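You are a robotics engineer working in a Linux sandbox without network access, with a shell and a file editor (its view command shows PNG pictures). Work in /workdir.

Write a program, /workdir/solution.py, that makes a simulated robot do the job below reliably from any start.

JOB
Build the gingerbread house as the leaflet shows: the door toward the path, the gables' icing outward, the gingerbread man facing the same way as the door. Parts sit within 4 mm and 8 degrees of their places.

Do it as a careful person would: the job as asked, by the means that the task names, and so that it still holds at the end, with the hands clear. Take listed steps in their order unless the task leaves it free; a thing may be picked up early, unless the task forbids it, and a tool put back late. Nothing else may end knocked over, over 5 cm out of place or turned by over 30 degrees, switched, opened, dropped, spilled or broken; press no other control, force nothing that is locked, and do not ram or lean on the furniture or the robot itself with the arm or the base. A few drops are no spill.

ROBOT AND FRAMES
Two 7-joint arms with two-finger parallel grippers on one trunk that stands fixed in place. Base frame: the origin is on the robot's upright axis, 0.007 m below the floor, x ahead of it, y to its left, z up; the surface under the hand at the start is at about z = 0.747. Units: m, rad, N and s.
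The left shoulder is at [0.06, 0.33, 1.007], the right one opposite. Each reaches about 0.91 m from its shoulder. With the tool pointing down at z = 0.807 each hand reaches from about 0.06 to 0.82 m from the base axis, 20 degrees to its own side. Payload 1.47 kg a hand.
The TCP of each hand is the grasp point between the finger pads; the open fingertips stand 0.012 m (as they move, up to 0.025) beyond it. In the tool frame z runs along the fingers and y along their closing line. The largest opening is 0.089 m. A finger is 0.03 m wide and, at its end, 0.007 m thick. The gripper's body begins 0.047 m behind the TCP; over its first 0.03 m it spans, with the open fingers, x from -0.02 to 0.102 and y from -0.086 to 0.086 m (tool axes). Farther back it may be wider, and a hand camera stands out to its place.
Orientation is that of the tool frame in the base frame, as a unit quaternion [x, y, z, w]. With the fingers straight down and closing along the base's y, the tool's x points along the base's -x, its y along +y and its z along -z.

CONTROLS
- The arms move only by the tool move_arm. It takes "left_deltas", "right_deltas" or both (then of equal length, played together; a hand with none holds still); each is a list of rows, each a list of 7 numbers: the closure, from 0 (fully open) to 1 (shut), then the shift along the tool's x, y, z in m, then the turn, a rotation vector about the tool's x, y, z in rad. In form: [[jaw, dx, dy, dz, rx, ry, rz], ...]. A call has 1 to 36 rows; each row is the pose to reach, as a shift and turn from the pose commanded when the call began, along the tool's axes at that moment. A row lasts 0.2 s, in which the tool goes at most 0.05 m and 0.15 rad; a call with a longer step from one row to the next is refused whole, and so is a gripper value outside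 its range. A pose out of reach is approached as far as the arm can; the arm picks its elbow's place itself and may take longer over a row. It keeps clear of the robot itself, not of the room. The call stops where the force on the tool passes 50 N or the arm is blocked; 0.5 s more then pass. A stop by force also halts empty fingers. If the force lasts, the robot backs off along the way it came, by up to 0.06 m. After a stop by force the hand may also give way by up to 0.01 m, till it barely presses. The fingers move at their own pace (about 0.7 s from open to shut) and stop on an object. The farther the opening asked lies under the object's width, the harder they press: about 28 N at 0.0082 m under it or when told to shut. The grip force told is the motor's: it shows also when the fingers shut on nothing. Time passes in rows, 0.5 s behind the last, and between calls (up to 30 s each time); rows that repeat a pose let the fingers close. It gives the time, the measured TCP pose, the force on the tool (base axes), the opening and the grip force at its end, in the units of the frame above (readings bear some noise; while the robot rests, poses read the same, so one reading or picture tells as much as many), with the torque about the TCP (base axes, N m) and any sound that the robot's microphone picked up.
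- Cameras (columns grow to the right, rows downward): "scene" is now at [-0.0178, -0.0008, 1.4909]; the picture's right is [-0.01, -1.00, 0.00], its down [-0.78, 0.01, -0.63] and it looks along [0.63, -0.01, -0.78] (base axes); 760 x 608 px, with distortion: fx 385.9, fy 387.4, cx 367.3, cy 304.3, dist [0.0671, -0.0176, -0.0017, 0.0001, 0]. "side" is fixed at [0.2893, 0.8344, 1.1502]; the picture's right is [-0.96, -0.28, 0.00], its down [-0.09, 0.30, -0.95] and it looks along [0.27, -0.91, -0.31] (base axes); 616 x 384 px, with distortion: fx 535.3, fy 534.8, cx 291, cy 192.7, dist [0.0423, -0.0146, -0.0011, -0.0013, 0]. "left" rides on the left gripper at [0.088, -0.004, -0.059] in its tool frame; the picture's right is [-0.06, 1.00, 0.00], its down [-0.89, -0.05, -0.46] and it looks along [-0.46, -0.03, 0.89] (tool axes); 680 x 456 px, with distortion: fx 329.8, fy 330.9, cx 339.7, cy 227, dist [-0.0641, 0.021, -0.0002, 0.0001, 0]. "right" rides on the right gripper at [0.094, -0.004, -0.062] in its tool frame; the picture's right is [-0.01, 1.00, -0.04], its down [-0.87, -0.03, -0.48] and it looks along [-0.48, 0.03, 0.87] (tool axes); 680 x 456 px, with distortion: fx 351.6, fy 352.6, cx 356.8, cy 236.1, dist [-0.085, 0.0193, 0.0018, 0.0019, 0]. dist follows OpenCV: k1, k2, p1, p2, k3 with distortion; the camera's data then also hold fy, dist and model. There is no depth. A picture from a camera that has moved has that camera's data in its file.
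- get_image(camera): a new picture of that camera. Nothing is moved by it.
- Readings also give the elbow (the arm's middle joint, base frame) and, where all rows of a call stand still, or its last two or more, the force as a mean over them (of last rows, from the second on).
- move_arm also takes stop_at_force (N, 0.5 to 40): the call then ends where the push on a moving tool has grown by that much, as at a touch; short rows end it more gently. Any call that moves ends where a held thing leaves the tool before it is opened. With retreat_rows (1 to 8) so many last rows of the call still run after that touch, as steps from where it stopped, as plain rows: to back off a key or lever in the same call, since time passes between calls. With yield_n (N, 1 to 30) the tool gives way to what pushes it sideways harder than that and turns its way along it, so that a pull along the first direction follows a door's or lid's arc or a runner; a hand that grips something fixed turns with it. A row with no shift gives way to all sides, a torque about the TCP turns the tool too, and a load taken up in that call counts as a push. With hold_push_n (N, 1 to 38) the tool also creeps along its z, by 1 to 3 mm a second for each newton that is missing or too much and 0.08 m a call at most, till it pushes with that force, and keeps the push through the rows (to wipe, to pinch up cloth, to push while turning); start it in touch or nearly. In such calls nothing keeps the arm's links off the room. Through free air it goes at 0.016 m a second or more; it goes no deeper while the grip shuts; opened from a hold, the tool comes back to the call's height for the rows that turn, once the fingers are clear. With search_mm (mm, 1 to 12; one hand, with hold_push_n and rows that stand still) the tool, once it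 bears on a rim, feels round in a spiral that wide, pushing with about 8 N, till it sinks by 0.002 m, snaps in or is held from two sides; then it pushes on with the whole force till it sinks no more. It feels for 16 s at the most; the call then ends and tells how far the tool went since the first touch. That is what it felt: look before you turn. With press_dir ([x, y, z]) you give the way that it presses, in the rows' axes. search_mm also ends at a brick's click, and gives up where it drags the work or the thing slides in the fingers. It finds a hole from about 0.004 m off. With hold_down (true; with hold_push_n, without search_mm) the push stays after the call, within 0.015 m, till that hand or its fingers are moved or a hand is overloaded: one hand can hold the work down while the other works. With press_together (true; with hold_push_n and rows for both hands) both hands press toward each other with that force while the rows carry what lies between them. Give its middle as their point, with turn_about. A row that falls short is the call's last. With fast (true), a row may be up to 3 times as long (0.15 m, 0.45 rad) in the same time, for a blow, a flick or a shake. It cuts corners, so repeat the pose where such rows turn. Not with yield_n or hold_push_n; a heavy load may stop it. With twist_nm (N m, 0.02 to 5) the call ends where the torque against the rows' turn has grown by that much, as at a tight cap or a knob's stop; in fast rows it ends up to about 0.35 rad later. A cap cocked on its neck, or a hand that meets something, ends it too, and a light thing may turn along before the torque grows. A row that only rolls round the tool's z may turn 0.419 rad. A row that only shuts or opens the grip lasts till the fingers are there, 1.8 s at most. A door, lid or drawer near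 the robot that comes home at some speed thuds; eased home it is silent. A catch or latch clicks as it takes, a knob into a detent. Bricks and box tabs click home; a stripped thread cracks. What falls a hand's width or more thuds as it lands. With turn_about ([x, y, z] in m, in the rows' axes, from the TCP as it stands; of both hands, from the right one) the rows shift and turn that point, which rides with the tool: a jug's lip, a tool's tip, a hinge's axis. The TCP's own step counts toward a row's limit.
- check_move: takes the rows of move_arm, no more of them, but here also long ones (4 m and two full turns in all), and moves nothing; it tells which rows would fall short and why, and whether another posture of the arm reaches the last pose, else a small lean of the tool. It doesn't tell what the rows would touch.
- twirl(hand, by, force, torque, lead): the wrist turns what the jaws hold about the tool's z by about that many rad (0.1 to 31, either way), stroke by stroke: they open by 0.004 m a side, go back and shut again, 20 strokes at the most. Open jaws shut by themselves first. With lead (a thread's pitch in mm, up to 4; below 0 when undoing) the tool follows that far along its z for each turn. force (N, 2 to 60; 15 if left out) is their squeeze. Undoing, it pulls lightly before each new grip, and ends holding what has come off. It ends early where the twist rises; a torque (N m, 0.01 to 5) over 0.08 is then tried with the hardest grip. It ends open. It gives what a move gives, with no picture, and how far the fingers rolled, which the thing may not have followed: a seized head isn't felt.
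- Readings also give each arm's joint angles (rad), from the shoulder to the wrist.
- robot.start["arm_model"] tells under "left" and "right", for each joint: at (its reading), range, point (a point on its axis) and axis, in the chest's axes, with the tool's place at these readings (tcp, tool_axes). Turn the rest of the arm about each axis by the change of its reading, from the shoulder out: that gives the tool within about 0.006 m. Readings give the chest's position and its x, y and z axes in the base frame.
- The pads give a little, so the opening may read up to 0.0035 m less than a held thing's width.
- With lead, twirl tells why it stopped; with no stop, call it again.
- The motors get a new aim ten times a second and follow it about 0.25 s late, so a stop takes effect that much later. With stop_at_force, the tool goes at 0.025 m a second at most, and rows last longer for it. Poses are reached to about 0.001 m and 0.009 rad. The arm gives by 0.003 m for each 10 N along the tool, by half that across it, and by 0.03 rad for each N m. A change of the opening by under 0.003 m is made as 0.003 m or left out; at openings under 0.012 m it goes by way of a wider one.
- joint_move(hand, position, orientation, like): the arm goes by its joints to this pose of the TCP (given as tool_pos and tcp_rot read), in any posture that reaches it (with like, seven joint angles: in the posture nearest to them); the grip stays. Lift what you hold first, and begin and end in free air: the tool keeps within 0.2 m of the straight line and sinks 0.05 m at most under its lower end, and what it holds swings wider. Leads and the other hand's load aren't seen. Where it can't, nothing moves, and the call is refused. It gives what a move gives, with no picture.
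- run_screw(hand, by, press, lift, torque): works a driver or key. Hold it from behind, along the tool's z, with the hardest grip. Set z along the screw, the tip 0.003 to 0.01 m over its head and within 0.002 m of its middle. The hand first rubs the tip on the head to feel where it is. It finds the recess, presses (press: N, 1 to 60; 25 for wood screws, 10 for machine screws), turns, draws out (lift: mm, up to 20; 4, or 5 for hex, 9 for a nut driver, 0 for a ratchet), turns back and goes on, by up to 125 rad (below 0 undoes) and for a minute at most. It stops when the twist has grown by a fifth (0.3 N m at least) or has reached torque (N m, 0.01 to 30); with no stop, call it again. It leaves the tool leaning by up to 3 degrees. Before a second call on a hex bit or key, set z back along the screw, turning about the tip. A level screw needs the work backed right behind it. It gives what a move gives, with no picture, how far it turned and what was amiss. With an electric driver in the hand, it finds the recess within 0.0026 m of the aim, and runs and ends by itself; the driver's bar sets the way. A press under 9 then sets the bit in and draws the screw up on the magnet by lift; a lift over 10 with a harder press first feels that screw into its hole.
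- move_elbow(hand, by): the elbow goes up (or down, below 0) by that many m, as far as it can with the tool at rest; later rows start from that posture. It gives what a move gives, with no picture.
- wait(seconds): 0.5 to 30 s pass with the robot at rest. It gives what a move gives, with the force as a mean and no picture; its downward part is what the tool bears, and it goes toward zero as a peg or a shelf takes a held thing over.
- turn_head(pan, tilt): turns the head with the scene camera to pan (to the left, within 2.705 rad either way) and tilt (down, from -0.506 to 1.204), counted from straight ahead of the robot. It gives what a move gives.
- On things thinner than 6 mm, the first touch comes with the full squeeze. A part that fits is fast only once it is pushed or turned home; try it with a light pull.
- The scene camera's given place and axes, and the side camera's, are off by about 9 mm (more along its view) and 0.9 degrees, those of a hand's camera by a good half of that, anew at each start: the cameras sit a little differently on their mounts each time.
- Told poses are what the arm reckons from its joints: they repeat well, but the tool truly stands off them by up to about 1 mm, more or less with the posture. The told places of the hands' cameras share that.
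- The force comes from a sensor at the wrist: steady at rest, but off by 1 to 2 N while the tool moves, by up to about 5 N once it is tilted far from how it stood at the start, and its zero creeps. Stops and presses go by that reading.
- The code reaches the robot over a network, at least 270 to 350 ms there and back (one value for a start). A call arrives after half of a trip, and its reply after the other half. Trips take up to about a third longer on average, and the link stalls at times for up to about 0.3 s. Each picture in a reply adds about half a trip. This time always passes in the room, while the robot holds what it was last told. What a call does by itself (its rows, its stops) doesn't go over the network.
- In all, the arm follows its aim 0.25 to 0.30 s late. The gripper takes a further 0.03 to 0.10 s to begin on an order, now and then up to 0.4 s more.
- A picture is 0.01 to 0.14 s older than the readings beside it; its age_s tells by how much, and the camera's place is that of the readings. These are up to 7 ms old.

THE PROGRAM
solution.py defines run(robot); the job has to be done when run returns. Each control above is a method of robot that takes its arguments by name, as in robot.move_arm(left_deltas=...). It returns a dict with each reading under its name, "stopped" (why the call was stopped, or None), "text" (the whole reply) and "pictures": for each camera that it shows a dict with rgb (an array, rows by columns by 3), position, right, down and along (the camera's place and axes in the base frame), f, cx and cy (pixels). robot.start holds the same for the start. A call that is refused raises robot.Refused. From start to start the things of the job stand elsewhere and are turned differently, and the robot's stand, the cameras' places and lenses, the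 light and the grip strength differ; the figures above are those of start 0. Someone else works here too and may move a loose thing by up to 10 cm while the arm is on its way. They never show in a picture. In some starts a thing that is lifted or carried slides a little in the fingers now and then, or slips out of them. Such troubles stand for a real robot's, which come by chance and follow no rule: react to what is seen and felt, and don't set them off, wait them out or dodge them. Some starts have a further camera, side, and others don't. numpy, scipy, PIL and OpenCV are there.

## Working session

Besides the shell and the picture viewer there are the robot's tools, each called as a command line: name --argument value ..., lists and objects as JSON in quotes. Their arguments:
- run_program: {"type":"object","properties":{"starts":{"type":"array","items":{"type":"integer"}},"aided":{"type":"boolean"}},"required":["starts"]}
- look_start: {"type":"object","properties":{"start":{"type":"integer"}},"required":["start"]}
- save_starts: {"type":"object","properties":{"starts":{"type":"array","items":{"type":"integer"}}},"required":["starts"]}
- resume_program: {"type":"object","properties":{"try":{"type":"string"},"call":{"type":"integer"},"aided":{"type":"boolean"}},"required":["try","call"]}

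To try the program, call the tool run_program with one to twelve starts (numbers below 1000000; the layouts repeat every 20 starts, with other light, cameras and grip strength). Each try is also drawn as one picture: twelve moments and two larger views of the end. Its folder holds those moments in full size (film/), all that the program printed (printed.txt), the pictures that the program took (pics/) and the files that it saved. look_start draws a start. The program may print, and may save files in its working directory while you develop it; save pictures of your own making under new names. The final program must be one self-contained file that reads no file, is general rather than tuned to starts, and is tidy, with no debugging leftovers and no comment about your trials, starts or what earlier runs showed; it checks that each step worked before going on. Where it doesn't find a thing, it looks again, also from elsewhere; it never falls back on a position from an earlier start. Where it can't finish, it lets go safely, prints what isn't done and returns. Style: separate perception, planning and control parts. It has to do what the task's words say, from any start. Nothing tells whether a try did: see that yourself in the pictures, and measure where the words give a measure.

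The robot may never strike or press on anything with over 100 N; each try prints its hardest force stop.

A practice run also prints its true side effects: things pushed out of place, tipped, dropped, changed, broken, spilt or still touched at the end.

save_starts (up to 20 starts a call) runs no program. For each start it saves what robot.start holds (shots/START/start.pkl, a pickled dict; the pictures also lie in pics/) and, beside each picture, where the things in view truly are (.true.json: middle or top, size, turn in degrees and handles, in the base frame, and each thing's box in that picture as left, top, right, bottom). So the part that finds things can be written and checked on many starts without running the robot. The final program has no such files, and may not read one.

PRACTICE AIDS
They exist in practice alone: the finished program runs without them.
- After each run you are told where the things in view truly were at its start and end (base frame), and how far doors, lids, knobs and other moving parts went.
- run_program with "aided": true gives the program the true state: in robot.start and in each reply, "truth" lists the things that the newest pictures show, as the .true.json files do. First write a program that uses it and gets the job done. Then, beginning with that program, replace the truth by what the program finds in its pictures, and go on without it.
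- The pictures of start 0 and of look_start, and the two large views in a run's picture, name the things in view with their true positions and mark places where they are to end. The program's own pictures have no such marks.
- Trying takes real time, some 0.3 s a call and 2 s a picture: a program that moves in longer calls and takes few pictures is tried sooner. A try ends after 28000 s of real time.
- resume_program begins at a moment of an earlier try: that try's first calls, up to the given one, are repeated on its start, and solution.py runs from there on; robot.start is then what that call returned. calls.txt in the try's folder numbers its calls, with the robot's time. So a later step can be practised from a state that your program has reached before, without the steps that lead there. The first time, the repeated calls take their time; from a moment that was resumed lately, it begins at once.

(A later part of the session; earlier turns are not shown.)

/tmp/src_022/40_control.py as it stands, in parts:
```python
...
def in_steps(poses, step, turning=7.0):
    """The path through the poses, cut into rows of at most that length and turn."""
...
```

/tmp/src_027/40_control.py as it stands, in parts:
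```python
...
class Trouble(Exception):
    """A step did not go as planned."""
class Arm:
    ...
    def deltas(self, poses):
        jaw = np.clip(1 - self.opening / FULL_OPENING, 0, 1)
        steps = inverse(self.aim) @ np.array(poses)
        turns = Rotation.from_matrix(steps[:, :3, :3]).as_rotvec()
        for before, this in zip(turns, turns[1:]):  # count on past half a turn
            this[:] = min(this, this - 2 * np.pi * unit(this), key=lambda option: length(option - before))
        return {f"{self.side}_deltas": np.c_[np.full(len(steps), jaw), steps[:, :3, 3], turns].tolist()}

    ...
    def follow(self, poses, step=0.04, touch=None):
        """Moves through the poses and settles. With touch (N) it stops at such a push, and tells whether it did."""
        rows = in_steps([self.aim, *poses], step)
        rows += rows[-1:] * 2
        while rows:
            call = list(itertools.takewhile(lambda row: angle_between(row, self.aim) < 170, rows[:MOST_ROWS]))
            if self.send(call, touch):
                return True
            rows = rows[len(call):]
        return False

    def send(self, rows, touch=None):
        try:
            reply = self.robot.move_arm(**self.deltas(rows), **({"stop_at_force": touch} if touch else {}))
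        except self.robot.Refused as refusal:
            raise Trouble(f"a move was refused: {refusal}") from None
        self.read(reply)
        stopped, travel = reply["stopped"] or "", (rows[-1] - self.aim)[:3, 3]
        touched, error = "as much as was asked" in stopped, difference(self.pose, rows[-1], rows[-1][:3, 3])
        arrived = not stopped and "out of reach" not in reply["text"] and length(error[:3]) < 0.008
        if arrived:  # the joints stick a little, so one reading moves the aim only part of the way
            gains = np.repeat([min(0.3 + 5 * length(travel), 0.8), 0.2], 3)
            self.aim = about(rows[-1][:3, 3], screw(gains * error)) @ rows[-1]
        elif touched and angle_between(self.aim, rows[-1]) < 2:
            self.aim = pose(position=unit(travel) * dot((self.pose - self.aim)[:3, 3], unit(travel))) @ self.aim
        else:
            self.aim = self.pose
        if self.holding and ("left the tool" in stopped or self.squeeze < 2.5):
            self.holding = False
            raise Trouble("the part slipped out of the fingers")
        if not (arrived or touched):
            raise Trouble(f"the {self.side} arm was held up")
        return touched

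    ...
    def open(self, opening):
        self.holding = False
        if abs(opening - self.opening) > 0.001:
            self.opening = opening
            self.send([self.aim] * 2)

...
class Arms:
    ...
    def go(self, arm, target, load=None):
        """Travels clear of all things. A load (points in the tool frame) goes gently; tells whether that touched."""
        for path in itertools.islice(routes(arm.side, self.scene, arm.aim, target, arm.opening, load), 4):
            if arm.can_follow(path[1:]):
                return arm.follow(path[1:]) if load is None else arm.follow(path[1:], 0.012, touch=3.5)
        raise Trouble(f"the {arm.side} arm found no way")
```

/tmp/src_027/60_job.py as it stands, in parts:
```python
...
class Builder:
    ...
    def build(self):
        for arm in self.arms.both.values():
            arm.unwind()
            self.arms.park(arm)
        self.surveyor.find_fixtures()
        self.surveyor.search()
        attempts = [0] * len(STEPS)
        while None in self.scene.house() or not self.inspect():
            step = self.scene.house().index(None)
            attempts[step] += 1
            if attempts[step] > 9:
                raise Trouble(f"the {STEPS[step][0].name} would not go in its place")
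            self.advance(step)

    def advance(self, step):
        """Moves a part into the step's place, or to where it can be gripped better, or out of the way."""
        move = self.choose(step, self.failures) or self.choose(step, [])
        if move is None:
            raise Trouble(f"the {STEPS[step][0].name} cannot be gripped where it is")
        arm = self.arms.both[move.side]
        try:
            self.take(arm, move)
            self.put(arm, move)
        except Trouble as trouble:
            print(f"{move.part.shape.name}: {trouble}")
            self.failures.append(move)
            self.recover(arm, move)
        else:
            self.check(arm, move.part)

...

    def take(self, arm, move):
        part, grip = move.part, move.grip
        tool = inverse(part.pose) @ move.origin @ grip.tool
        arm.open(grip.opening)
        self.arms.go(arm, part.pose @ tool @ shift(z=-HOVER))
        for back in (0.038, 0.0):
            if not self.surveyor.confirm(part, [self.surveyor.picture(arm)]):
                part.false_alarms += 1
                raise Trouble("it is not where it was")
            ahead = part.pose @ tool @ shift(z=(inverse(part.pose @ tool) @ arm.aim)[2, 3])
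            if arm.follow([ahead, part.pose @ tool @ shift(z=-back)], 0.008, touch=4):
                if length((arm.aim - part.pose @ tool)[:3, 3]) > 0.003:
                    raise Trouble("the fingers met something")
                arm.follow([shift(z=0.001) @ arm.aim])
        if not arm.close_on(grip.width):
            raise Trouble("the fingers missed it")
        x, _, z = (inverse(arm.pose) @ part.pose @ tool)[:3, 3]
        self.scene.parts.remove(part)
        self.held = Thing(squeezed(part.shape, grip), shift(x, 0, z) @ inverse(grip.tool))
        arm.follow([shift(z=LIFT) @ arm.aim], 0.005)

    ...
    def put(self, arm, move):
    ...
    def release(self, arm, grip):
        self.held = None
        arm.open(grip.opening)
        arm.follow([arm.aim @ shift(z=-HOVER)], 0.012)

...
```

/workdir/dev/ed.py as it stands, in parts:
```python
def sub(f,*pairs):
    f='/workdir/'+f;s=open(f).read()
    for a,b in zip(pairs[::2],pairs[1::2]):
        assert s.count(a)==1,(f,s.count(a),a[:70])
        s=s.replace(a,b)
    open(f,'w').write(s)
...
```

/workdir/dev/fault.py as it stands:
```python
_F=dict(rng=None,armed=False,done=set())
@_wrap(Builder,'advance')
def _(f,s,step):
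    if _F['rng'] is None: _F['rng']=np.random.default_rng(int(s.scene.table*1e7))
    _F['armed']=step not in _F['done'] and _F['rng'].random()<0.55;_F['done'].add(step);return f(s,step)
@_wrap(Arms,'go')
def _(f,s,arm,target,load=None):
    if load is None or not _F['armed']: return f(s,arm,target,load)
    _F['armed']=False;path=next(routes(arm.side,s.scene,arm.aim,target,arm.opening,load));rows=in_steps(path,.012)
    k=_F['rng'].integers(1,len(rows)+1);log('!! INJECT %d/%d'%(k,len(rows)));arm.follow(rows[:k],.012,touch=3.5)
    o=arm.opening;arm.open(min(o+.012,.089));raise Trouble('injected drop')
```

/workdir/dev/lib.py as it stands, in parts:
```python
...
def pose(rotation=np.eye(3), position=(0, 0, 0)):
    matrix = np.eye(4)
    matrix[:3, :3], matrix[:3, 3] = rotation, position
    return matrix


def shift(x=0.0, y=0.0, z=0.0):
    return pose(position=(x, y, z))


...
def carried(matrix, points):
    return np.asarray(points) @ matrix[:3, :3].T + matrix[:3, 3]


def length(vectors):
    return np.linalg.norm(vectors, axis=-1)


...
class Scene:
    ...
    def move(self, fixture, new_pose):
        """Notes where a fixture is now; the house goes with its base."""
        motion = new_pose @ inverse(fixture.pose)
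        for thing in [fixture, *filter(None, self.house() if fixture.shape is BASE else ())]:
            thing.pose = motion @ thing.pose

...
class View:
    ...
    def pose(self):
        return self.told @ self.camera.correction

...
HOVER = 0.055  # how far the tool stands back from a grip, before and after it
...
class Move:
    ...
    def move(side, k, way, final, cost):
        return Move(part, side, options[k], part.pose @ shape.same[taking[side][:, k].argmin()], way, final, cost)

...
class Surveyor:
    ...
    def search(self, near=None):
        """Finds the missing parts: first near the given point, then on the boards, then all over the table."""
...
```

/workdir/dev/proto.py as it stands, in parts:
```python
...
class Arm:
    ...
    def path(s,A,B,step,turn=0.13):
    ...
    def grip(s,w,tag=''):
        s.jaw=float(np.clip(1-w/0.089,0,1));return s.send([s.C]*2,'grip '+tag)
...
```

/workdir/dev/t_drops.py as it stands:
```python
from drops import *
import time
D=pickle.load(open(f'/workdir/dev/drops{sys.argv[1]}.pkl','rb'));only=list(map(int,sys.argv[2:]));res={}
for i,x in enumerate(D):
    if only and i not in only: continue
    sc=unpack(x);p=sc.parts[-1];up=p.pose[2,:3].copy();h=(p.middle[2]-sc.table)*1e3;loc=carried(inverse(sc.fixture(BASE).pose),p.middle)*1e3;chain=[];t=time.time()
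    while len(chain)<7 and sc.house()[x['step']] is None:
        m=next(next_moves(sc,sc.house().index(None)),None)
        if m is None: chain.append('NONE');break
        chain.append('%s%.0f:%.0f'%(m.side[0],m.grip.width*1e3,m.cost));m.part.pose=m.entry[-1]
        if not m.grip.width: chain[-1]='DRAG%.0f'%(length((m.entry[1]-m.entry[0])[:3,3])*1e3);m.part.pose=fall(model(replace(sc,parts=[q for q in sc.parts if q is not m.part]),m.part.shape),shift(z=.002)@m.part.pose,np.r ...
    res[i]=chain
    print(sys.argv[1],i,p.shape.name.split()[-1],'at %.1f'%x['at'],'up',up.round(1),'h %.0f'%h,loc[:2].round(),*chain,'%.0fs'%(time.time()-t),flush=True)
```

```bash
cd /workdir && cat > /tmp/e.py <<'E'
import sys; sys.path.insert(0,'/workdir/dev')
from ed import *
sub('src/40_control.py','''            if self.send(call, touch):
''','''            if self.send(call, stop_at_force=touch) if touch else self.send(call):
''',
'''    def send(self, rows, touch=None):
        try:
            reply = self.robot.move_arm(**self.deltas(rows), **({"stop_at_force": touch} if touch else {}))
''','''    def stroke(self, way):
        """Moves slowly by the way while the fingertips bear down lightly."""
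        count = int(np.ceil(length(way) / 0.028))
        for _ in range(count):
            rows = [self.aim] * 6 + in_steps([self.aim, pose(position=way / count) @ self.aim], 0.001)
            self.send(rows, hold_push_n=4, press_dir=(-self.aim[2, :3]).tolist())
            self.aim = self.pose

    def send(self, rows, **options):
        try:
            reply = self.robot.move_arm(**self.deltas(rows), **options)
''')
sub('src/60_job.py','''        try:
            self.take(arm, move)
            self.put(arm, move)
        except''','''        try:
            if not move.grip.width:
                return self.drag(arm, move)
            self.take(arm, move)
            self.put(arm, move)
        except''',
'''    def take(self, arm, move):''','''    def drag(self, arm, move):
        start, end = move.tools
        arm.open(move.grip.opening)
        self.arms.go(arm, start @ shift(z=-HOVER))
        if not arm.follow([start, shift(z=-0.012) @ start], 0.003, touch=2.5):
            raise Trouble("the fingers missed it")
        arm.stroke((end - start)[:3, 3])
        self.release(arm, move.grip)
        self.surveyor.search(carried(move.entry[-1], move.part.shape.middle))

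    def take(self, arm, move):''','attempts[step] > 9','attempts[step] > 14')
E
python3 /tmp/e.py; python3 build.py dev/trace.py; python3 -c "import solution"
```

```text
(no output)
```

run_program --starts '[25,27,28,30,31,32,33,34,35,36,37,39]' --aided true

```text
start 25: the program ran to its end; ended at 1437 s after 698 calls; force stops 0; side effects: none; picture: runs/030_start25/film.png
truly, at the start (base frame, m): house base middle [0.48, 0.036, 0.749], turned -80.0 degrees; door gable middle [0.51, 0.266, 0.798], turned 96.0 degrees; window gable middle [0.445, 0.259, 0.798], turned 96.0 degrees; side wall middle [0.334, 0.246, 0.78], turned 96.0 degrees; roof panel middle [0.366, -0.233, 0.759], turned 6.0 degrees; side wall middle [0.388, 0.253, 0.78], turned 96.0 degrees; roof panel middle [0.502, -0.195, 0.759], turned -108.0 degrees; gingerbread chimney middle [0.285, -0.335, 0.753], turned -175.0 degrees; gingerbread tree middle [0.286, 0.199, 0.783], turned -84.0 degrees; gingerbread man middle [0.295, 0.284, 0.78], turned -85.0 degrees; peppermint stick middle [0.428, -0.31, 0.773], turned -159.0 degrees; peppermint stick middle [0.507, -0.293, 0.773], turned 121.0 degrees; roof board middle [0.441, -0.231, 0.748], turned -84.0 degrees; gingerbread board middle [0.396, 0.253, 0.747], turned -84.0 degrees; gingerbread leaflet middle [0.744, 0.022, 0.869], turned -79.0 degrees
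truly, at the end (base frame, m): house base middle [0.48, 0.036, 0.749], turned -80.0 degrees; door gable middle [0.461, 0.033, 0.799], turned -80.0 degrees; window gable middle [0.558, 0.049, 0.799], turned 100.0 degrees; side wall middle [0.501, 0.087, 0.781], turned -171.0 degrees; roof panel middle [0.516, 0.004, 0.842], turned 100.0 degrees; side wall middle [0.517, -0.004, 0.781], turned -170.0 degrees; roof panel middle [0.501, 0.078, 0.842], turned -80.0 degrees; gingerbread chimney middle [0.511, 0.041, 0.873], turned -80.0 degrees; gingerbread tree middle [0.435, 0.121, 0.784], turned 100.0 degrees; gingerbread man middle [0.465, -0.059, 0.781], turned -80.0 degrees; peppermint stick middle [0.403, 0.06, 0.774], turned 63.0 degrees; peppermint stick middle [0.415, -0.011, 0.774], turned -93.0 degrees; gingerbread board middle [0.395, 0.253, 0.747], turned -84.0 degrees; roof board middle [0.441, -0.231, 0.748], turned -84.0 degrees
chimney: the base is not where it was
chimney: the base is not where it was
The gingerbread house is built.

start 27: the program ran to its end; ended at 1221 s after 548 calls; force stops 0; side effects: none; picture: runs/030_start27/film.png
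truly, at the start (base frame, m): house base middle [0.541, -0.064, 0.758], turned -100.0 degrees; door gable middle [0.492, 0.188, 0.808], turned 78.0 degrees; window gable middle [0.576, 0.181, 0.808], turned 82.0 degrees; side wall middle [0.4, 0.205, 0.789], turned 82.0 degrees; roof panel middle [0.423, -0.292, 0.769], turned -77.0 degrees; side wall middle [0.454, 0.197, 0.789], turned -99.0 degrees; roof panel middle [0.58, -0.411, 0.769], turned -143.0 degrees; gingerbread chimney middle [0.35, -0.433, 0.776], turned -43.0 degrees; gingerbread tree middle [0.342, 0.17, 0.792], turned 82.0 degrees; gingerbread man middle [0.353, 0.254, 0.789], turned 82.0 degrees; peppermint stick middle [0.411, -0.421, 0.783], turned 130.0 degrees; peppermint stick middle [0.498, -0.46, 0.783], turned -25.0 degrees; roof board middle [0.45, -0.371, 0.758], turned -102.0 degrees; gingerbread board middle [0.462, 0.196, 0.756], turned -98.0 degrees; gingerbread leaflet middle [0.802, -0.139, 0.879], turned -86.0 degrees
truly, at the end (base frame, m): house base middle [0.54, -0.064, 0.758], turned -100.0 degrees; door gable middle [0.521, -0.061, 0.809], turned -100.0 degrees; window gable middle [0.618, -0.078, 0.809], turned 80.0 degrees; side wall middle [0.562, -0.115, 0.79], turned -10.0 degrees; roof panel middle [0.565, -0.107, 0.851], turned 80.0 degrees; side wall middle [0.578, -0.024, 0.79], turned -10.0 degrees; roof panel middle [0.577, -0.032, 0.851], turned 80.0 degrees; gingerbread chimney middle [0.57, -0.069, 0.883], turned 80.0 degrees; gingerbread tree middle [0.527, 0.031, 0.793], turned -100.0 degrees; gingerbread man middle [0.494, -0.149, 0.79], turned -100.0 degrees; peppermint stick middle [0.476, -0.016, 0.784], turned 47.0 degrees; peppermint stick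 middle [0.463, -0.088, 0.784], turned 137.0 degrees; roof board middle [0.45, -0.371, 0.758], turned -102.0 degrees
The gingerbread house is built.

start 28: the program ran to its end; ended at 1177 s after 523 calls; force stops 0; side effects: none; picture: runs/030_start28/film.png
truly, at the start (base frame, m): house base middle [0.529, 0.058, 0.742], turned 5.0 degrees; door gable middle [0.585, 0.342, 0.792], turned -64.0 degrees; window gable middle [0.562, 0.317, 0.792], turned -63.0 degrees; side wall middle [0.444, 0.264, 0.773], turned 115.0 degrees; roof panel middle [0.456, -0.168, 0.753], turned -38.0 degrees; side wall middle [0.493, 0.287, 0.773], turned 115.0 degrees; roof panel middle [0.609, -0.147, 0.753], turned 22.0 degrees; gingerbread chimney middle [0.397, -0.276, 0.76], turned 117.0 degrees; gingerbread tree middle [0.367, 0.264, 0.776], turned 116.0 degrees; gingerbread man middle [0.414, 0.204, 0.773], turned 115.0 degrees; peppermint stick middle [0.519, -0.279, 0.767], turned 170.0 degrees; peppermint stick middle [0.57, -0.272, 0.767], turned -168.0 degrees; gingerbread board middle [0.5, 0.291, 0.74], turned -65.0 degrees; roof board middle [0.491, -0.208, 0.742], turned -75.0 degrees; gingerbread leaflet middle [0.82, -0.028, 0.863], turned -93.0 degrees
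truly, at the end (base frame, m): house base middle [0.529, 0.058, 0.742], turned 5.0 degrees; door gable middle [0.531, 0.039, 0.793], turned 5.0 degrees; window gable middle [0.521, 0.137, 0.793], turned -175.0 degrees; side wall middle [0.573, 0.092, 0.774], turned 95.0 degrees; roof panel middle [0.564, 0.091, 0.835], turned -175.0 degrees; side wall middle [0.48, 0.083, 0.774], turned 95.0 degrees; roof panel middle [0.488, 0.084, 0.835], turned 5.0 degrees; gingerbread chimney middle [0.528, 0.088, 0.867], turned -175.0 degrees; gingerbread tree middle [0.44, 0.019, 0.777], turned 5.0 degrees; gingerbread man middle [0.623, 0.037, 0.774], turned 5.0 degrees; peppermint stick middle [0.501, -0.017, 0.768], turned 154.0 degrees; peppermint stick middle [0.572, -0.01, 0.768], turned 113.0 degrees; gingerbread board middle [0.5, 0.291, 0.74], turned -65.0 degrees
The gingerbread house is built.

start 30: the program ran to its end; ended at 1242 s after 572 calls; force stops 0; side effects: none; picture: runs/030_start30/film.png
truly, at the start (base frame, m): house base middle [0.647, -0.023, 0.757], turned -76.0 degrees; door gable middle [0.583, 0.233, 0.806], turned 101.0 degrees; window gable middle [0.646, 0.245, 0.806], turned 101.0 degrees; side wall middle [0.473, 0.212, 0.788], turned 101.0 degrees; roof panel middle [0.548, -0.27, 0.767], turned 54.0 degrees; side wall middle [0.526, 0.222, 0.788], turned 101.0 degrees; roof panel middle [0.689, -0.249, 0.767], turned 108.0 degrees; gingerbread chimney middle [0.574, -0.412, 0.774], turned 57.0 degrees; gingerbread tree middle [0.413, 0.243, 0.791], turned 101.0 degrees; gingerbread man middle [0.428, 0.16, 0.788], turned 99.0 degrees; peppermint stick middle [0.63, -0.391, 0.781], turned 173.0 degrees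; peppermint stick middle [0.693, -0.359, 0.781], turned 48.0 degrees; gingerbread board middle [0.533, 0.223, 0.755], turned -79.0 degrees; roof board middle [0.627, -0.31, 0.756], turned -72.0 degrees
truly, at the end (base frame, m): house base middle [0.647, -0.023, 0.757], turned -76.0 degrees; door gable middle [0.628, -0.028, 0.807], turned -76.0 degrees; window gable middle [0.724, -0.005, 0.807], turned 104.0 degrees; side wall middle [0.688, -0.061, 0.789], turned -166.0 degrees; roof panel middle [0.687, -0.053, 0.85], turned 104.0 degrees; side wall middle [0.666, 0.029, 0.789], turned -166.0 degrees; roof panel middle [0.666, 0.02, 0.85], turned 104.0 degrees; gingerbread chimney middle [0.677, -0.016, 0.881], turned 104.0 degrees; gingerbread tree middle [0.596, 0.058, 0.792], turned 104.0 degrees; gingerbread man middle [0.639, -0.119, 0.789], turned -77.0 degrees; peppermint stick middle [0.585, -0.075, 0.782], turned 173.0 degrees; peppermint stick middle [0.568, -0.005, 0.782], turned -120.0 degrees
side wall: it is not where it was
tree: the part slipped out of the fingers
The gingerbread house is built.

start 31: the program ran to its end; ended at 1180 s after 529 calls; force stops 0; side effects: none; picture: runs/030_start31/film.png
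truly, at the start (base frame, m): house base middle [0.514, -0.006, 0.761], turned -100.0 degrees; door gable middle [0.587, 0.221, 0.81], turned -101.0 degrees; window gable middle [0.523, 0.234, 0.81], turned -101.0 degrees; side wall middle [0.413, 0.256, 0.792], turned 79.0 degrees; roof panel middle [0.389, -0.214, 0.771], turned 3.0 degrees; side wall middle [0.466, 0.245, 0.792], turned 79.0 degrees; roof panel middle [0.519, -0.251, 0.771], turned 161.0 degrees; gingerbread chimney middle [0.321, -0.289, 0.778], turned 48.0 degrees; gingerbread tree middle [0.353, 0.225, 0.795], turned -98.0 degrees; gingerbread man middle [0.37, 0.307, 0.792], turned -102.0 degrees; peppermint stick middle [0.434, -0.309, 0.785], turned 111.0 degrees; peppermint stick middle [0.495, -0.331, 0.785], turned 161.0 degrees; gingerbread board middle [0.474, 0.244, 0.759], turned -101.0 degrees; roof board middle [0.429, -0.26, 0.76], turned -97.0 degrees
truly, at the end (base frame, m): house base middle [0.514, -0.006, 0.761], turned -100.0 degrees; door gable middle [0.495, -0.003, 0.811], turned -100.0 degrees; window gable middle [0.592, -0.021, 0.811], turned 80.0 degrees; side wall middle [0.553, 0.034, 0.793], turned 169.0 degrees; roof panel middle [0.551, 0.026, 0.854], turned -100.0 degrees; side wall middle [0.536, -0.057, 0.793], turned 169.0 degrees; roof panel middle [0.538, -0.049, 0.854], turned -100.0 degrees; gingerbread chimney middle [0.545, -0.012, 0.885], turned -100.0 degrees; gingerbread tree middle [0.501, 0.09, 0.796], turned 80.0 degrees; gingerbread man middle [0.467, -0.092, 0.793], turned -100.0 degrees; peppermint stick middle [0.45, 0.043, 0.786], turned -18.0 degrees; peppermint stick middle [0.437, -0.028, 0.787], turned 30.0 degrees; roof board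 middle [0.429, -0.26, 0.76], turned -97.0 degrees; gingerbread board middle [0.474, 0.244, 0.759], turned -101.0 degrees; red t-shirt middle [0.382, -0.829, 0.781], its own corners (two of the hem, then the upper outer ends) [[0.461, -0.834, 0.75], [0.388, -0.834, 0.75], [0.345, -0.725, 0.75], [0.428, -0.912, 0.75]], the middle of its top edge [0.301, -0.797, 0.754], 21% lying open
The gingerbread house is built.

start 32: the program ran to its end; ended at 1303 s after 587 calls; force stops 0; side effects: none; picture: runs/030_start32/film.png
truly, at the start (base frame, m): house base middle [0.498, 0.056, 0.744], turned -110.0 degrees; door gable middle [0.47, 0.32, 0.794], turned 97.0 degrees; window gable middle [0.534, 0.328, 0.794], turned 98.0 degrees; side wall middle [0.358, 0.307, 0.775], turned -84.0 degrees; roof panel middle [0.415, -0.154, 0.755], turned 72.0 degrees; side wall middle [0.412, 0.313, 0.775], turned 97.0 degrees; roof panel middle [0.626, -0.261, 0.754], turned 27.0 degrees; gingerbread chimney middle [0.392, -0.261, 0.762], turned -23.0 degrees; gingerbread tree middle [0.311, 0.259, 0.778], turned 97.0 degrees; gingerbread man middle [0.301, 0.342, 0.775], turned -80.0 degrees; peppermint stick middle [0.449, -0.263, 0.769], turned -9.0 degrees; peppermint stick middle [0.526, -0.273, 0.769], turned 174.0 degrees; roof board middle [0.477, -0.213, 0.744], turned -97.0 degrees; gingerbread board middle [0.42, 0.314, 0.742], turned -83.0 degrees; gingerbread leaflet middle [0.763, 0.116, 0.865], turned -90.0 degrees
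truly, at the end (base frame, m): house base middle [0.498, 0.056, 0.744], turned -110.0 degrees; door gable middle [0.48, 0.063, 0.795], turned -109.0 degrees; window gable middle [0.573, 0.03, 0.795], turned 70.0 degrees; side wall middle [0.511, 0.002, 0.776], turned 160.0 degrees; roof panel middle [0.539, 0.082, 0.837], turned -110.0 degrees; side wall middle [0.542, 0.09, 0.776], turned -20.0 degrees; roof panel middle [0.515, 0.01, 0.837], turned 70.0 degrees; gingerbread chimney middle [0.527, 0.046, 0.868], turned 70.0 degrees; gingerbread tree middle [0.501, 0.153, 0.779], turned -110.0 degrees; gingerbread man middle [0.439, -0.02, 0.776], turned -110.0 degrees; peppermint stick middle [0.418, 0.046, 0.77], turned -161.0 degrees; peppermint stick middle [0.442, 0.115, 0.77], turned -118.0 degrees; gingerbread board middle [0.42, 0.314, 0.742], turned -83.0 degrees
side wall: the part slipped out of the fingers
The gingerbread house is built.

start 33: the program ran to its end; ended at 1263 s after 562 calls; force stops 0; side effects: none; picture: runs/030_start33/film.png
truly, at the start (base frame, m): house base middle [0.599, 0.057, 0.749], turned -92.0 degrees; door gable middle [0.526, 0.283, 0.799], turned 93.0 degrees; window gable middle [0.573, 0.29, 0.799], turned -90.0 degrees; side wall middle [0.414, 0.278, 0.78], turned 93.0 degrees; roof panel middle [0.417, -0.146, 0.76], turned 27.0 degrees; side wall middle [0.443, 0.293, 0.78], turned 106.0 degrees; roof panel middle [0.571, -0.183, 0.76], turned 91.0 degrees; gingerbread chimney middle [0.466, -0.261, 0.767], turned -138.0 degrees; gingerbread tree middle [0.363, 0.234, 0.783], turned 91.0 degrees; gingerbread man middle [0.359, 0.318, 0.78], turned 93.0 degrees; peppermint stick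 middle [0.515, -0.298, 0.774], turned 151.0 degrees; peppermint stick middle [0.57, -0.304, 0.774], turned 20.0 degrees; gingerbread board middle [0.476, 0.281, 0.747], turned -87.0 degrees; roof board middle [0.511, -0.22, 0.749], turned -93.0 degrees; gingerbread leaflet middle [0.857, -0.011, 0.87], turned -97.0 degrees
truly, at the end (base frame, m): house base middle [0.599, 0.057, 0.749], turned -92.0 degrees; door gable middle [0.58, 0.058, 0.8], turned -92.0 degrees; window gable middle [0.678, 0.054, 0.8], turned 88.0 degrees; side wall middle [0.628, 0.009, 0.781], turned -2.0 degrees; roof panel middle [0.631, 0.094, 0.842], turned -92.0 degrees; side wall middle [0.632, 0.102, 0.781], turned 177.0 degrees; roof panel middle [0.629, 0.018, 0.842], turned -92.0 degrees; gingerbread chimney middle [0.629, 0.056, 0.874], turned 88.0 degrees; gingerbread tree middle [0.573, 0.149, 0.784], turned -92.0 degrees; gingerbread man middle [0.566, -0.034, 0.781], turned -93.0 degrees; peppermint stick middle [0.526, 0.024, 0.775], turned 25.0 degrees; peppermint stick middle [0.529, 0.096, 0.775], turned -176.0 degrees; gingerbread board middle [0.476, 0.281, 0.747], turned -87.0 degrees
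The gingerbread house is built.

start 34: the program ran to its end; ended at 1167 s after 518 calls; force stops 0; side effects: none; picture: runs/030_start34/film.png
truly, at the start (base frame, m): house base middle [0.477, -0.068, 0.758], turned -98.0 degrees; door gable middle [0.473, 0.167, 0.808], turned 82.0 degrees; window gable middle [0.537, 0.158, 0.808], turned 82.0 degrees; side wall middle [0.362, 0.183, 0.789], turned 82.0 degrees; roof panel middle [0.33, -0.311, 0.769], turned -72.0 degrees; side wall middle [0.415, 0.175, 0.789], turned 82.0 degrees; roof panel middle [0.506, -0.316, 0.769], turned 11.0 degrees; gingerbread chimney middle [0.359, -0.414, 0.776], turned 147.0 degrees; gingerbread tree middle [0.331, 0.229, 0.792], turned -92.0 degrees; gingerbread man middle [0.303, 0.149, 0.789], turned 82.0 degrees; peppermint stick middle [0.446, -0.395, 0.783], turned 108.0 degrees; peppermint stick middle [0.497, -0.427, 0.783], turned 57.0 degrees; gingerbread board middle [0.423, 0.174, 0.756], turned -98.0 degrees; roof board middle [0.42, -0.345, 0.758], turned -91.0 degrees; gingerbread leaflet middle [0.745, -0.074, 0.879], turned -96.0 degrees
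truly, at the end (base frame, m): house base middle [0.477, -0.069, 0.758], turned -98.0 degrees; door gable middle [0.459, -0.066, 0.809], turned -98.0 degrees; window gable middle [0.556, -0.079, 0.809], turned 82.0 degrees; side wall middle [0.514, -0.027, 0.79], turned 172.0 degrees; roof panel middle [0.505, -0.11, 0.851], turned 82.0 degrees; side wall middle [0.501, -0.119, 0.79], turned -7.0 degrees; roof panel middle [0.513, -0.035, 0.851], turned -98.0 degrees; gingerbread chimney middle [0.509, -0.073, 0.882], turned 82.0 degrees; gingerbread tree middle [0.461, 0.027, 0.793], turned 82.0 degrees; gingerbread man middle [0.435, -0.156, 0.79], turned -98.0 degrees; peppermint stick middle [0.411, -0.023, 0.784], turned -159.0 degrees; peppermint stick middle [0.401, -0.094, 0.784], turned -131.0 degrees; roof board middle [0.42, -0.345, 0.758], turned -91.0 degrees
The gingerbread house is built.

start 35: the program ran to its end; ended at 1154 s after 535 calls; force stops 0; side effects: none; picture: runs/030_start35/film.png
truly, at the start (base frame, m): house base middle [0.548, 0.085, 0.752], turned -92.0 degrees; door gable middle [0.612, 0.301, 0.802], turned -108.0 degrees; window gable middle [0.55, 0.321, 0.802], turned -107.0 degrees; side wall middle [0.422, 0.364, 0.783], turned 69.0 degrees; roof panel middle [0.508, -0.118, 0.763], turned 101.0 degrees; side wall middle [0.495, 0.338, 0.783], turned 73.0 degrees; roof panel middle [0.645, -0.18, 0.763], turned -101.0 degrees; gingerbread chimney middle [0.404, -0.201, 0.77], turned 41.0 degrees; gingerbread tree middle [0.405, 0.41, 0.786], turned 73.0 degrees; gingerbread man middle [0.38, 0.33, 0.783], turned -111.0 degrees; peppermint stick middle [0.501, -0.226, 0.777], turned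 80.0 degrees; peppermint stick middle [0.586, -0.239, 0.777], turned 149.0 degrees; gingerbread board middle [0.502, 0.336, 0.75], turned -107.0 degrees; roof board middle [0.524, -0.186, 0.752], turned -106.0 degrees
truly, at the end (base frame, m): house base middle [0.548, 0.085, 0.752], turned -92.0 degrees; door gable middle [0.529, 0.086, 0.803], turned -92.0 degrees; window gable middle [0.627, 0.083, 0.803], turned 88.0 degrees; side wall middle [0.579, 0.13, 0.784], turned 178.0 degrees; roof panel middle [0.58, 0.122, 0.845], turned -92.0 degrees; side wall middle [0.576, 0.037, 0.784], turned 178.0 degrees; roof panel middle [0.578, 0.046, 0.845], turned 88.0 degrees; gingerbread chimney middle [0.578, 0.083, 0.877], turned -92.0 degrees; gingerbread tree middle [0.521, 0.177, 0.787], turned -91.0 degrees; gingerbread man middle [0.516, -0.007, 0.784], turned -92.0 degrees; peppermint stick middle [0.475, 0.051, 0.778], turned -104.0 degrees; peppermint stick middle [0.477, 0.123, 0.778], turned -3.0 degrees; gingerbread board middle [0.502, 0.336, 0.75], turned -107.0 degrees
The gingerbread house is built.

start 36: the program ran to its end; ended at 1139 s after 498 calls; force stops 0; side effects: none; picture: runs/030_start36/film.png
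truly, at the start (base frame, m): house base middle [0.604, 0.043, 0.749], turned -103.0 degrees; door gable middle [0.553, 0.289, 0.798], turned 80.0 degrees; window gable middle [0.617, 0.278, 0.798], turned 80.0 degrees; side wall middle [0.424, 0.319, 0.78], turned 78.0 degrees; roof panel middle [0.47, -0.184, 0.759], turned 91.0 degrees; side wall middle [0.496, 0.3, 0.78], turned 80.0 degrees; roof panel middle [0.713, -0.267, 0.756], turned 36.0 degrees; gingerbread chimney middle [0.44, -0.273, 0.766], turned 132.0 degrees; gingerbread tree middle [0.368, 0.28, 0.783], turned 79.0 degrees; gingerbread man middle [0.398, 0.361, 0.78], turned 80.0 degrees; peppermint stick middle [0.532, -0.306, 0.773], turned -35.0 degrees; peppermint stick middle [0.616, -0.281, 0.773], turned 33.0 degrees; gingerbread board middle [0.504, 0.298, 0.747], turned -100.0 degrees; roof board middle [0.534, -0.228, 0.748], turned -95.0 degrees
truly, at the end (base frame, m): house base middle [0.604, 0.043, 0.749], turned -103.0 degrees; door gable middle [0.585, 0.047, 0.799], turned -103.0 degrees; window gable middle [0.681, 0.025, 0.799], turned 77.0 degrees; side wall middle [0.645, 0.081, 0.781], turned 167.0 degrees; roof panel middle [0.643, 0.073, 0.842], turned -103.0 degrees; side wall middle [0.623, -0.009, 0.781], turned -13.0 degrees; roof panel middle [0.626, -0.001, 0.842], turned -103.0 degrees; gingerbread chimney middle [0.634, 0.036, 0.873], turned -103.0 degrees; gingerbread tree middle [0.596, 0.14, 0.784], turned 77.0 degrees; gingerbread man middle [0.555, -0.041, 0.781], turned -103.0 degrees; peppermint stick middle [0.526, 0.024, 0.774], turned -157.0 degrees; peppermint stick middle [0.542, 0.094, 0.774], turned -153.0 degrees; gingerbread board middle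 [0.504, 0.298, 0.747], turned -100.0 degrees
The gingerbread house is built.

start 37: the program ran to its end; ended at 2726 s after 1190 calls; force stops 0; side effects: none; picture: runs/030_start37/film.png
truly, at the start (base frame, m): house base middle [0.551, -0.01, 0.749], turned -7.0 degrees; door gable middle [0.516, 0.233, 0.799], turned 95.0 degrees; window gable middle [0.581, 0.238, 0.799], turned -85.0 degrees; side wall middle [0.405, 0.224, 0.78], turned 95.0 degrees; roof panel middle [0.462, -0.247, 0.76], turned 99.0 degrees; side wall middle [0.459, 0.228, 0.78], turned 95.0 degrees; roof panel middle [0.618, -0.284, 0.76], turned 98.0 degrees; gingerbread chimney middle [0.445, -0.347, 0.767], turned 167.0 degrees; gingerbread tree middle [0.355, 0.178, 0.783], turned 95.0 degrees; gingerbread man middle [0.349, 0.261, 0.78], turned 94.0 degrees; peppermint stick middle [0.544, -0.36, 0.774], turned 69.0 degrees; peppermint stick middle [0.595, -0.373, 0.774], turned 81.0 degrees; gingerbread board middle [0.467, 0.229, 0.747], turned -85.0 degrees; roof board middle [0.543, -0.298, 0.749], turned -90.0 degrees
truly, at the end (base frame, m): house base middle [0.551, -0.01, 0.749], turned -7.0 degrees; door gable middle [0.549, -0.03, 0.8], turned -7.0 degrees; window gable middle [0.561, 0.068, 0.8], turned 173.0 degrees; side wall middle [0.509, 0.024, 0.781], turned 83.0 degrees; roof panel middle [0.593, 0.015, 0.842], turned 173.0 degrees; side wall middle [0.601, 0.015, 0.781], turned -97.0 degrees; roof panel middle [0.517, 0.024, 0.842], turned 173.0 degrees; gingerbread chimney middle [0.554, 0.019, 0.874], turned 173.0 degrees; gingerbread tree middle [0.456, -0.029, 0.784], turned -7.0 degrees; gingerbread man middle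 [0.639, -0.052, 0.781], turned -7.0 degrees; peppermint stick middle [0.579, -0.086, 0.775], turned -16.0 degrees; peppermint stick middle [0.507, -0.078, 0.775], turned 7.0 degrees
gingerbread man: it has slid too far in the fingers
chimney: it is not where it was
Stopped: not found: side wall.
Not in place: side wall

start 39: the program ran to its end; ended at 1165 s after 507 calls; force stops 0; side effects: none; picture: runs/030_start39/film.png
truly, at the start (base frame, m): house base middle [0.577, -0.04, 0.756], turned -165.0 degrees; door gable middle [0.658, 0.205, 0.805], turned 91.0 degrees; window gable middle [0.593, 0.204, 0.805], turned -89.0 degrees; side wall middle [0.481, 0.202, 0.787], turned 91.0 degrees; roof panel middle [0.46, -0.239, 0.766], turned -114.0 degrees; side wall middle [0.535, 0.203, 0.787], turned 91.0 degrees; roof panel middle [0.605, -0.275, 0.766], turned -98.0 degrees; gingerbread chimney middle [0.441, -0.313, 0.773], turned 43.0 degrees; gingerbread tree middle [0.429, 0.159, 0.79], turned 91.0 degrees; gingerbread man middle [0.445, 0.224, 0.787], turned 94.0 degrees; peppermint stick middle [0.49, -0.358, 0.78], turned 42.0 degrees; peppermint stick middle [0.597, -0.353, 0.78], turned 165.0 degrees; gingerbread board middle [0.543, 0.203, 0.754], turned -89.0 degrees; roof board middle [0.52, -0.298, 0.755], turned -102.0 degrees
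truly, at the end (base frame, m): house base middle [0.577, -0.04, 0.756], turned -165.0 degrees; door gable middle [0.572, -0.022, 0.806], turned -165.0 degrees; window gable middle [0.597, -0.117, 0.806], turned 15.0 degrees; side wall middle [0.54, -0.081, 0.788], turned -75.0 degrees; roof panel middle [0.548, -0.079, 0.849], turned -165.0 degrees; side wall middle [0.63, -0.058, 0.788], turned -75.0 degrees; roof panel middle [0.621, -0.06, 0.849], turned -165.0 degrees; gingerbread chimney middle [0.586, -0.068, 0.88], turned 15.0 degrees; gingerbread tree middle [0.658, 0.013, 0.791], turned -165.0 degrees; gingerbread man middle [0.48, -0.035, 0.788], turned -166.0 degrees; peppermint stick middle [0.593, 0.039, 0.781], turned 132.0 degrees; peppermint stick middle [0.523, 0.021, 0.781], turned -78.0 degrees; roof board middle [0.52, -0.298, 0.755], turned -102.0 degrees
The gingerbread house is built.
```

```bash
cd /workdir; ls runs/030_start37 | tr '\n' ' '; echo; grep -E '=====|TROUBLE| scan |END|!!|TOUCHED|REGRIP|NO MOVE|found' runs/030_start37/log.txt | awk '$1>100' | sed 's/ q\[.*//' | cut -c1-150; echo; grep "refit side wall" runs/030_start37/log.txt | cut -c1-150
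```

```text
calls.txt film film.png log.txt pics pics0.pkl pics1.pkl pics2.pkl pics3.pkl pics4.pkl pics5.pkl pics6.pkl printed.txt rec.pkl solution.py 
129 274 ===== 1 window gable
160 339 ===== 2 side wall
197 423 ===== 3 side wall
232 490 ===== 4 roof panel
260 570 ===== 5 roof panel
284 624 ===== 6 chimney
309 687 ===== 7 gingerbread man
326 741 TROUBLE it has slid too far in the fingers
372 825 scan [ 655. -165. 737.5] 8 lost []
372 825 ===== 7 gingerbread man
416 907 ===== 8 tree
452 987 ===== 9 peppermint stick
485 1069 ===== 10 peppermint stick
543 1183 scan [553. 4.3 737.5] 8 lost ['side wall']
567 1249 scan [620. 0. 737.5] 8 lost []
567 1249 found side wall [605.5 19.7 783.8] up [0.02, -0.09, 1.0] 0.58 -23.49
567 1249 ===== 2 side wall
568 1249 plan left chimney w26 pen0.0 cost 0.6 tilt 1>0 from [554.6 18.7 872.8] REGRIP [655. 135. 737.5] 13s
572 1268 TROUBLE it is not where it was
598 1305 scan [554.6 18.7 737.5] 8 lost []
598 1305 ===== 2 side wall
599 1305 plan left chimney w26 pen0.0 cost 0.6 tilt 1>0 from [554.3 18.7 872.9] REGRIP [655. 135. 737.5] 11s
621 1365 ===== 2 side wall
624 1373 plan right roof panel w19 pen0.8 cost 2.0 tilt 17>30 from [592.5 14.7 842.2] REGRIP [ 595. -270. 746.1] 9s
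648 1428 ===== 2 side wall
651 1447 plan left side wall w0 pen0.0 cost 2.0 tilt 18>18 from [599.5 13.2 780.3] REGRIP [641.9 8. 747.2] 24s
683 1508 scan [634.3 8.9 737.5] 8 lost []
683 1508 ===== 5 roof panel
708 1570 ===== 6 chimney
760 1672 scan [553.1 3.9 737.5] 8 lost ['side wall']
784 1738 scan [620. 0. 737.5] 8 lost []
784 1738 found side wall [599.4 3.4 781.1] up [0.01, -0.21, 0.98] 0.63 -2.63
784 1738 ===== 2 side wall
785 1738 plan left chimney w26 pen0.0 cost 0.6 tilt 1>0 from [554.4 18.2 873. ] REGRIP [655. 135. 737.5] 12s
807 1799 ===== 2 side wall
810 1808 plan right roof panel w19 pen0.8 cost 2.0 tilt 17>30 from [592.3 14.8 842.2] REGRIP [ 595. -270. 746.1] 9s
833 1859 ===== 2 side wall
837 1882 plan left side wall w0 pen0.0 cost 1.9 tilt 0>0 from [599.4 3.4 781.1] REGRIP [626.3 5.6 747.8] 28s
868 1936 scan [619.2 6.1 737.5] 8 lost []
868 1936 ===== 2 side wall
869 1936 plan left side wall w0 pen0.0 cost 0.0 tilt 0>0 from [602.6 2.8 781.3] REGRIP [618. 17.9 747.4] 32s
899 2014 scan [614.7 18.7 737.5] 8 lost []
899 2014 ===== 5 roof panel
924 2075 ===== 6 chimney
976 2175 scan [553.1 4.1 737.5] 8 lost ['side wall']
1000 2241 scan [620. 0. 737.5] 8 lost []
1024 2306 scan [350. 0. 737.5] 8 lost []
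1051 2374 scan [ 543.1 -298.2 746.1] 8 lost []
1078 2418 scan [466.9 227.9 745.9] 8 lost []
1105 2492 scan [620. 330. 737.5] 8 lost []
1132 2562 scan [ 620. -330. 737.5] 8 lost []
1160 2629 scan [350. 330. 737.5] 8 lost []
1188 2698 scan [ 350. -330. 737.5] 8 lost []
1188 2698 TROUBLE not found: side wall
1190 2726 END real 3265 waiting 2459 pics 324

164 349 refit side wall 1 0.79 [ 0.5 -0.5 0. ][-0.4 0. 0.1] T-me [ 0.2 -0.4 0.1] tilt 0/0.4
166 352 refit side wall 1 0.82 [ 0.2 -0.1 -0. ][-0.1 -0. -0.1] T-me [-0.1 -0.3 0.1] tilt 0/0.3
197 423 refit side wall 2 1.08 [-0.1 -0.4 -0.3][ 0.6 -0.2 -0.2] T-me [-0.8 -0.2 -0. ] tilt 0/0.6
201 430 refit side wall 1 1.09 [ 0.2 -0.2 0. ][-0.6 0.1 -0. ] T-me [ 0.6 -0.4 -0.1] tilt 0/0.2
203 433 refit side wall 1 1.07 [-0.2 -0. -0. ][-0.4 0.1 -0.1] T-me [ 0.8 -0.3 -0. ] tilt 0/0.3
232 490 refit side wall 2 0.93 [-0.8 -0.2 0.2][-0.1 0.1 -0.3] T-me [-0.1 -0.6 -0.8] tilt 0/0.2
232 490 refit side wall 2 0.97 [ 0.1 -0.6 0.4][-0. 0.3 0.7] T-me [-0.3 0.3 -0.6] tilt 0/0.5
260 570 refit side wall 2 1.21 [-0.1 -0.2 0.1][-0.4 0.1 -0. ] T-me [-0.5 0.3 -0.1] tilt 0/0.2
260 570 refit side wall 2 1.03 [ 0.2 0.1 -0.1][0. 0. 0.2] T-me [ 0. -1.1 -0.5] tilt 0/0.2
284 624 refit side wall 2 0.87 [-0. -0.2 -0.1][-0.1 0. 0.1] T-me [-0.4 -0.2 -0.1] tilt 0/0.5
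372 825 refit side wall 8 0.87 [ 0.4 0.1 -0.1][-0. -0. 0.2] T-me [-1. -0.5 0.2] tilt 0/0.5
416 907 refit side wall 2 1.09 [-0. -0.1 -0.3][-0.1 -0.2 0.3] T-me [-0.9 -0.6 0.4] tilt 0/0.5
452 987 refit side wall 2 0.90 [-0. 0.3 -0.4][-0. 0. -0.7] T-me [ 0.6 -1.1 -0.2] tilt 0/0.2
543 1183 refit side wall 8 0.42 [-0.2 -0.1 0. ][-0. -0. -0.1] T-me [-1.2 -0.2 0.2] tilt 0/0.5
543 1183 refit side wall 8 0.78 [-0.1 -0. -0.1][ 0. 0.1 -0. ] T-me [ 0.5 -0.7 -0.3] tilt 0/0.3
598 1305 refit side wall 8 0.72 [-0. 0.1 -0.1][ 0. 0.1 -0.1] T-me [ 0.4 -0.9 -0.2] tilt 0/0.4
598 1305 refit side wall 8 0.94 [-7.3 5.4 -2.8][-7.6 1.2 0.5] T-me [ 1. -1.5 0.3] tilt 0/13.0
683 1508 refit side wall 8 0.80 [ 0. -0.4 -0.6][ 0. -0.1 0.7] T-me [ 0.2 -0.1 0.3] tilt 0/0.3
683 1508 refit side wall 8 0.93 [-0.3 -1.7 0.2][12.3 0.6 0.2] T-me [0.2 0.1 0.1] tilt 0/0.9
708 1570 refit side wall 2 0.92 [ 0.1 0.3 -0. ][0.1 0. 0.2] T-me [-0.2 0. 0.1] tilt 0/0.9
760 1672 refit side wall 8 0.74 [ 0.2 0. -0.2][ 0. 0. -0.5] T-me [ 0.1 -0.2 0.6] tilt 0/0.4
760 1672 refit side wall 8 0.38 [-0. 0. -0.][0. 0. 0.1] T-me [ 0.3 -0. 0.3] tilt 0/0.9
868 1936 refit side wall 8 0.71 [-0.1 0.1 -0.1][-0. -0. 0.2] T-me [ 0.1 -0.2 0.6] tilt 0/0.4
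868 1936 refit side wall 8 0.64 [-0.2 -3.2 -0.5][6.3 1.4 0.6] T-me [11.9 3.1 0.2] tilt 0/5.8
899 2014 refit side wall 8 0.86 [ 0.1 -0.2 0.1][ 0. -0.1 -0. ] T-me [-0. -0.1 0.4] tilt 0/0.3
899 2014 refit side wall 8 0.93 [11.8 3. 0.4][ 5.4 -0.4 -0.1] T-me [ 0.2 0.1 -0.2] tilt 0/0.4
924 2075 refit side wall 2 0.83 [ 0.1 -0. -0.1][ 0.1 -0. 0.1] T-me [-0. 0.5 -0.1] tilt 0/0.4
976 2175 refit side wall 8 0.74 [ 0.2 -0. -0.1][ 0. 0.1 -0.2] T-me [ 0.1 -0.1 0.6] tilt 0/0.4
976 2175 refit side wall 8 0.36 [-0.1 -0.3 -0.1][-0. -0. 0.] T-me [0.6 0.3 0. ] tilt 0/0.5
1024 2306 refit side wall 8 0.76 [-0.3 0.2 -0.1][0. 0. 0.2] T-me [ 0.4 -0.3 0.6] tilt 0/0.4
```

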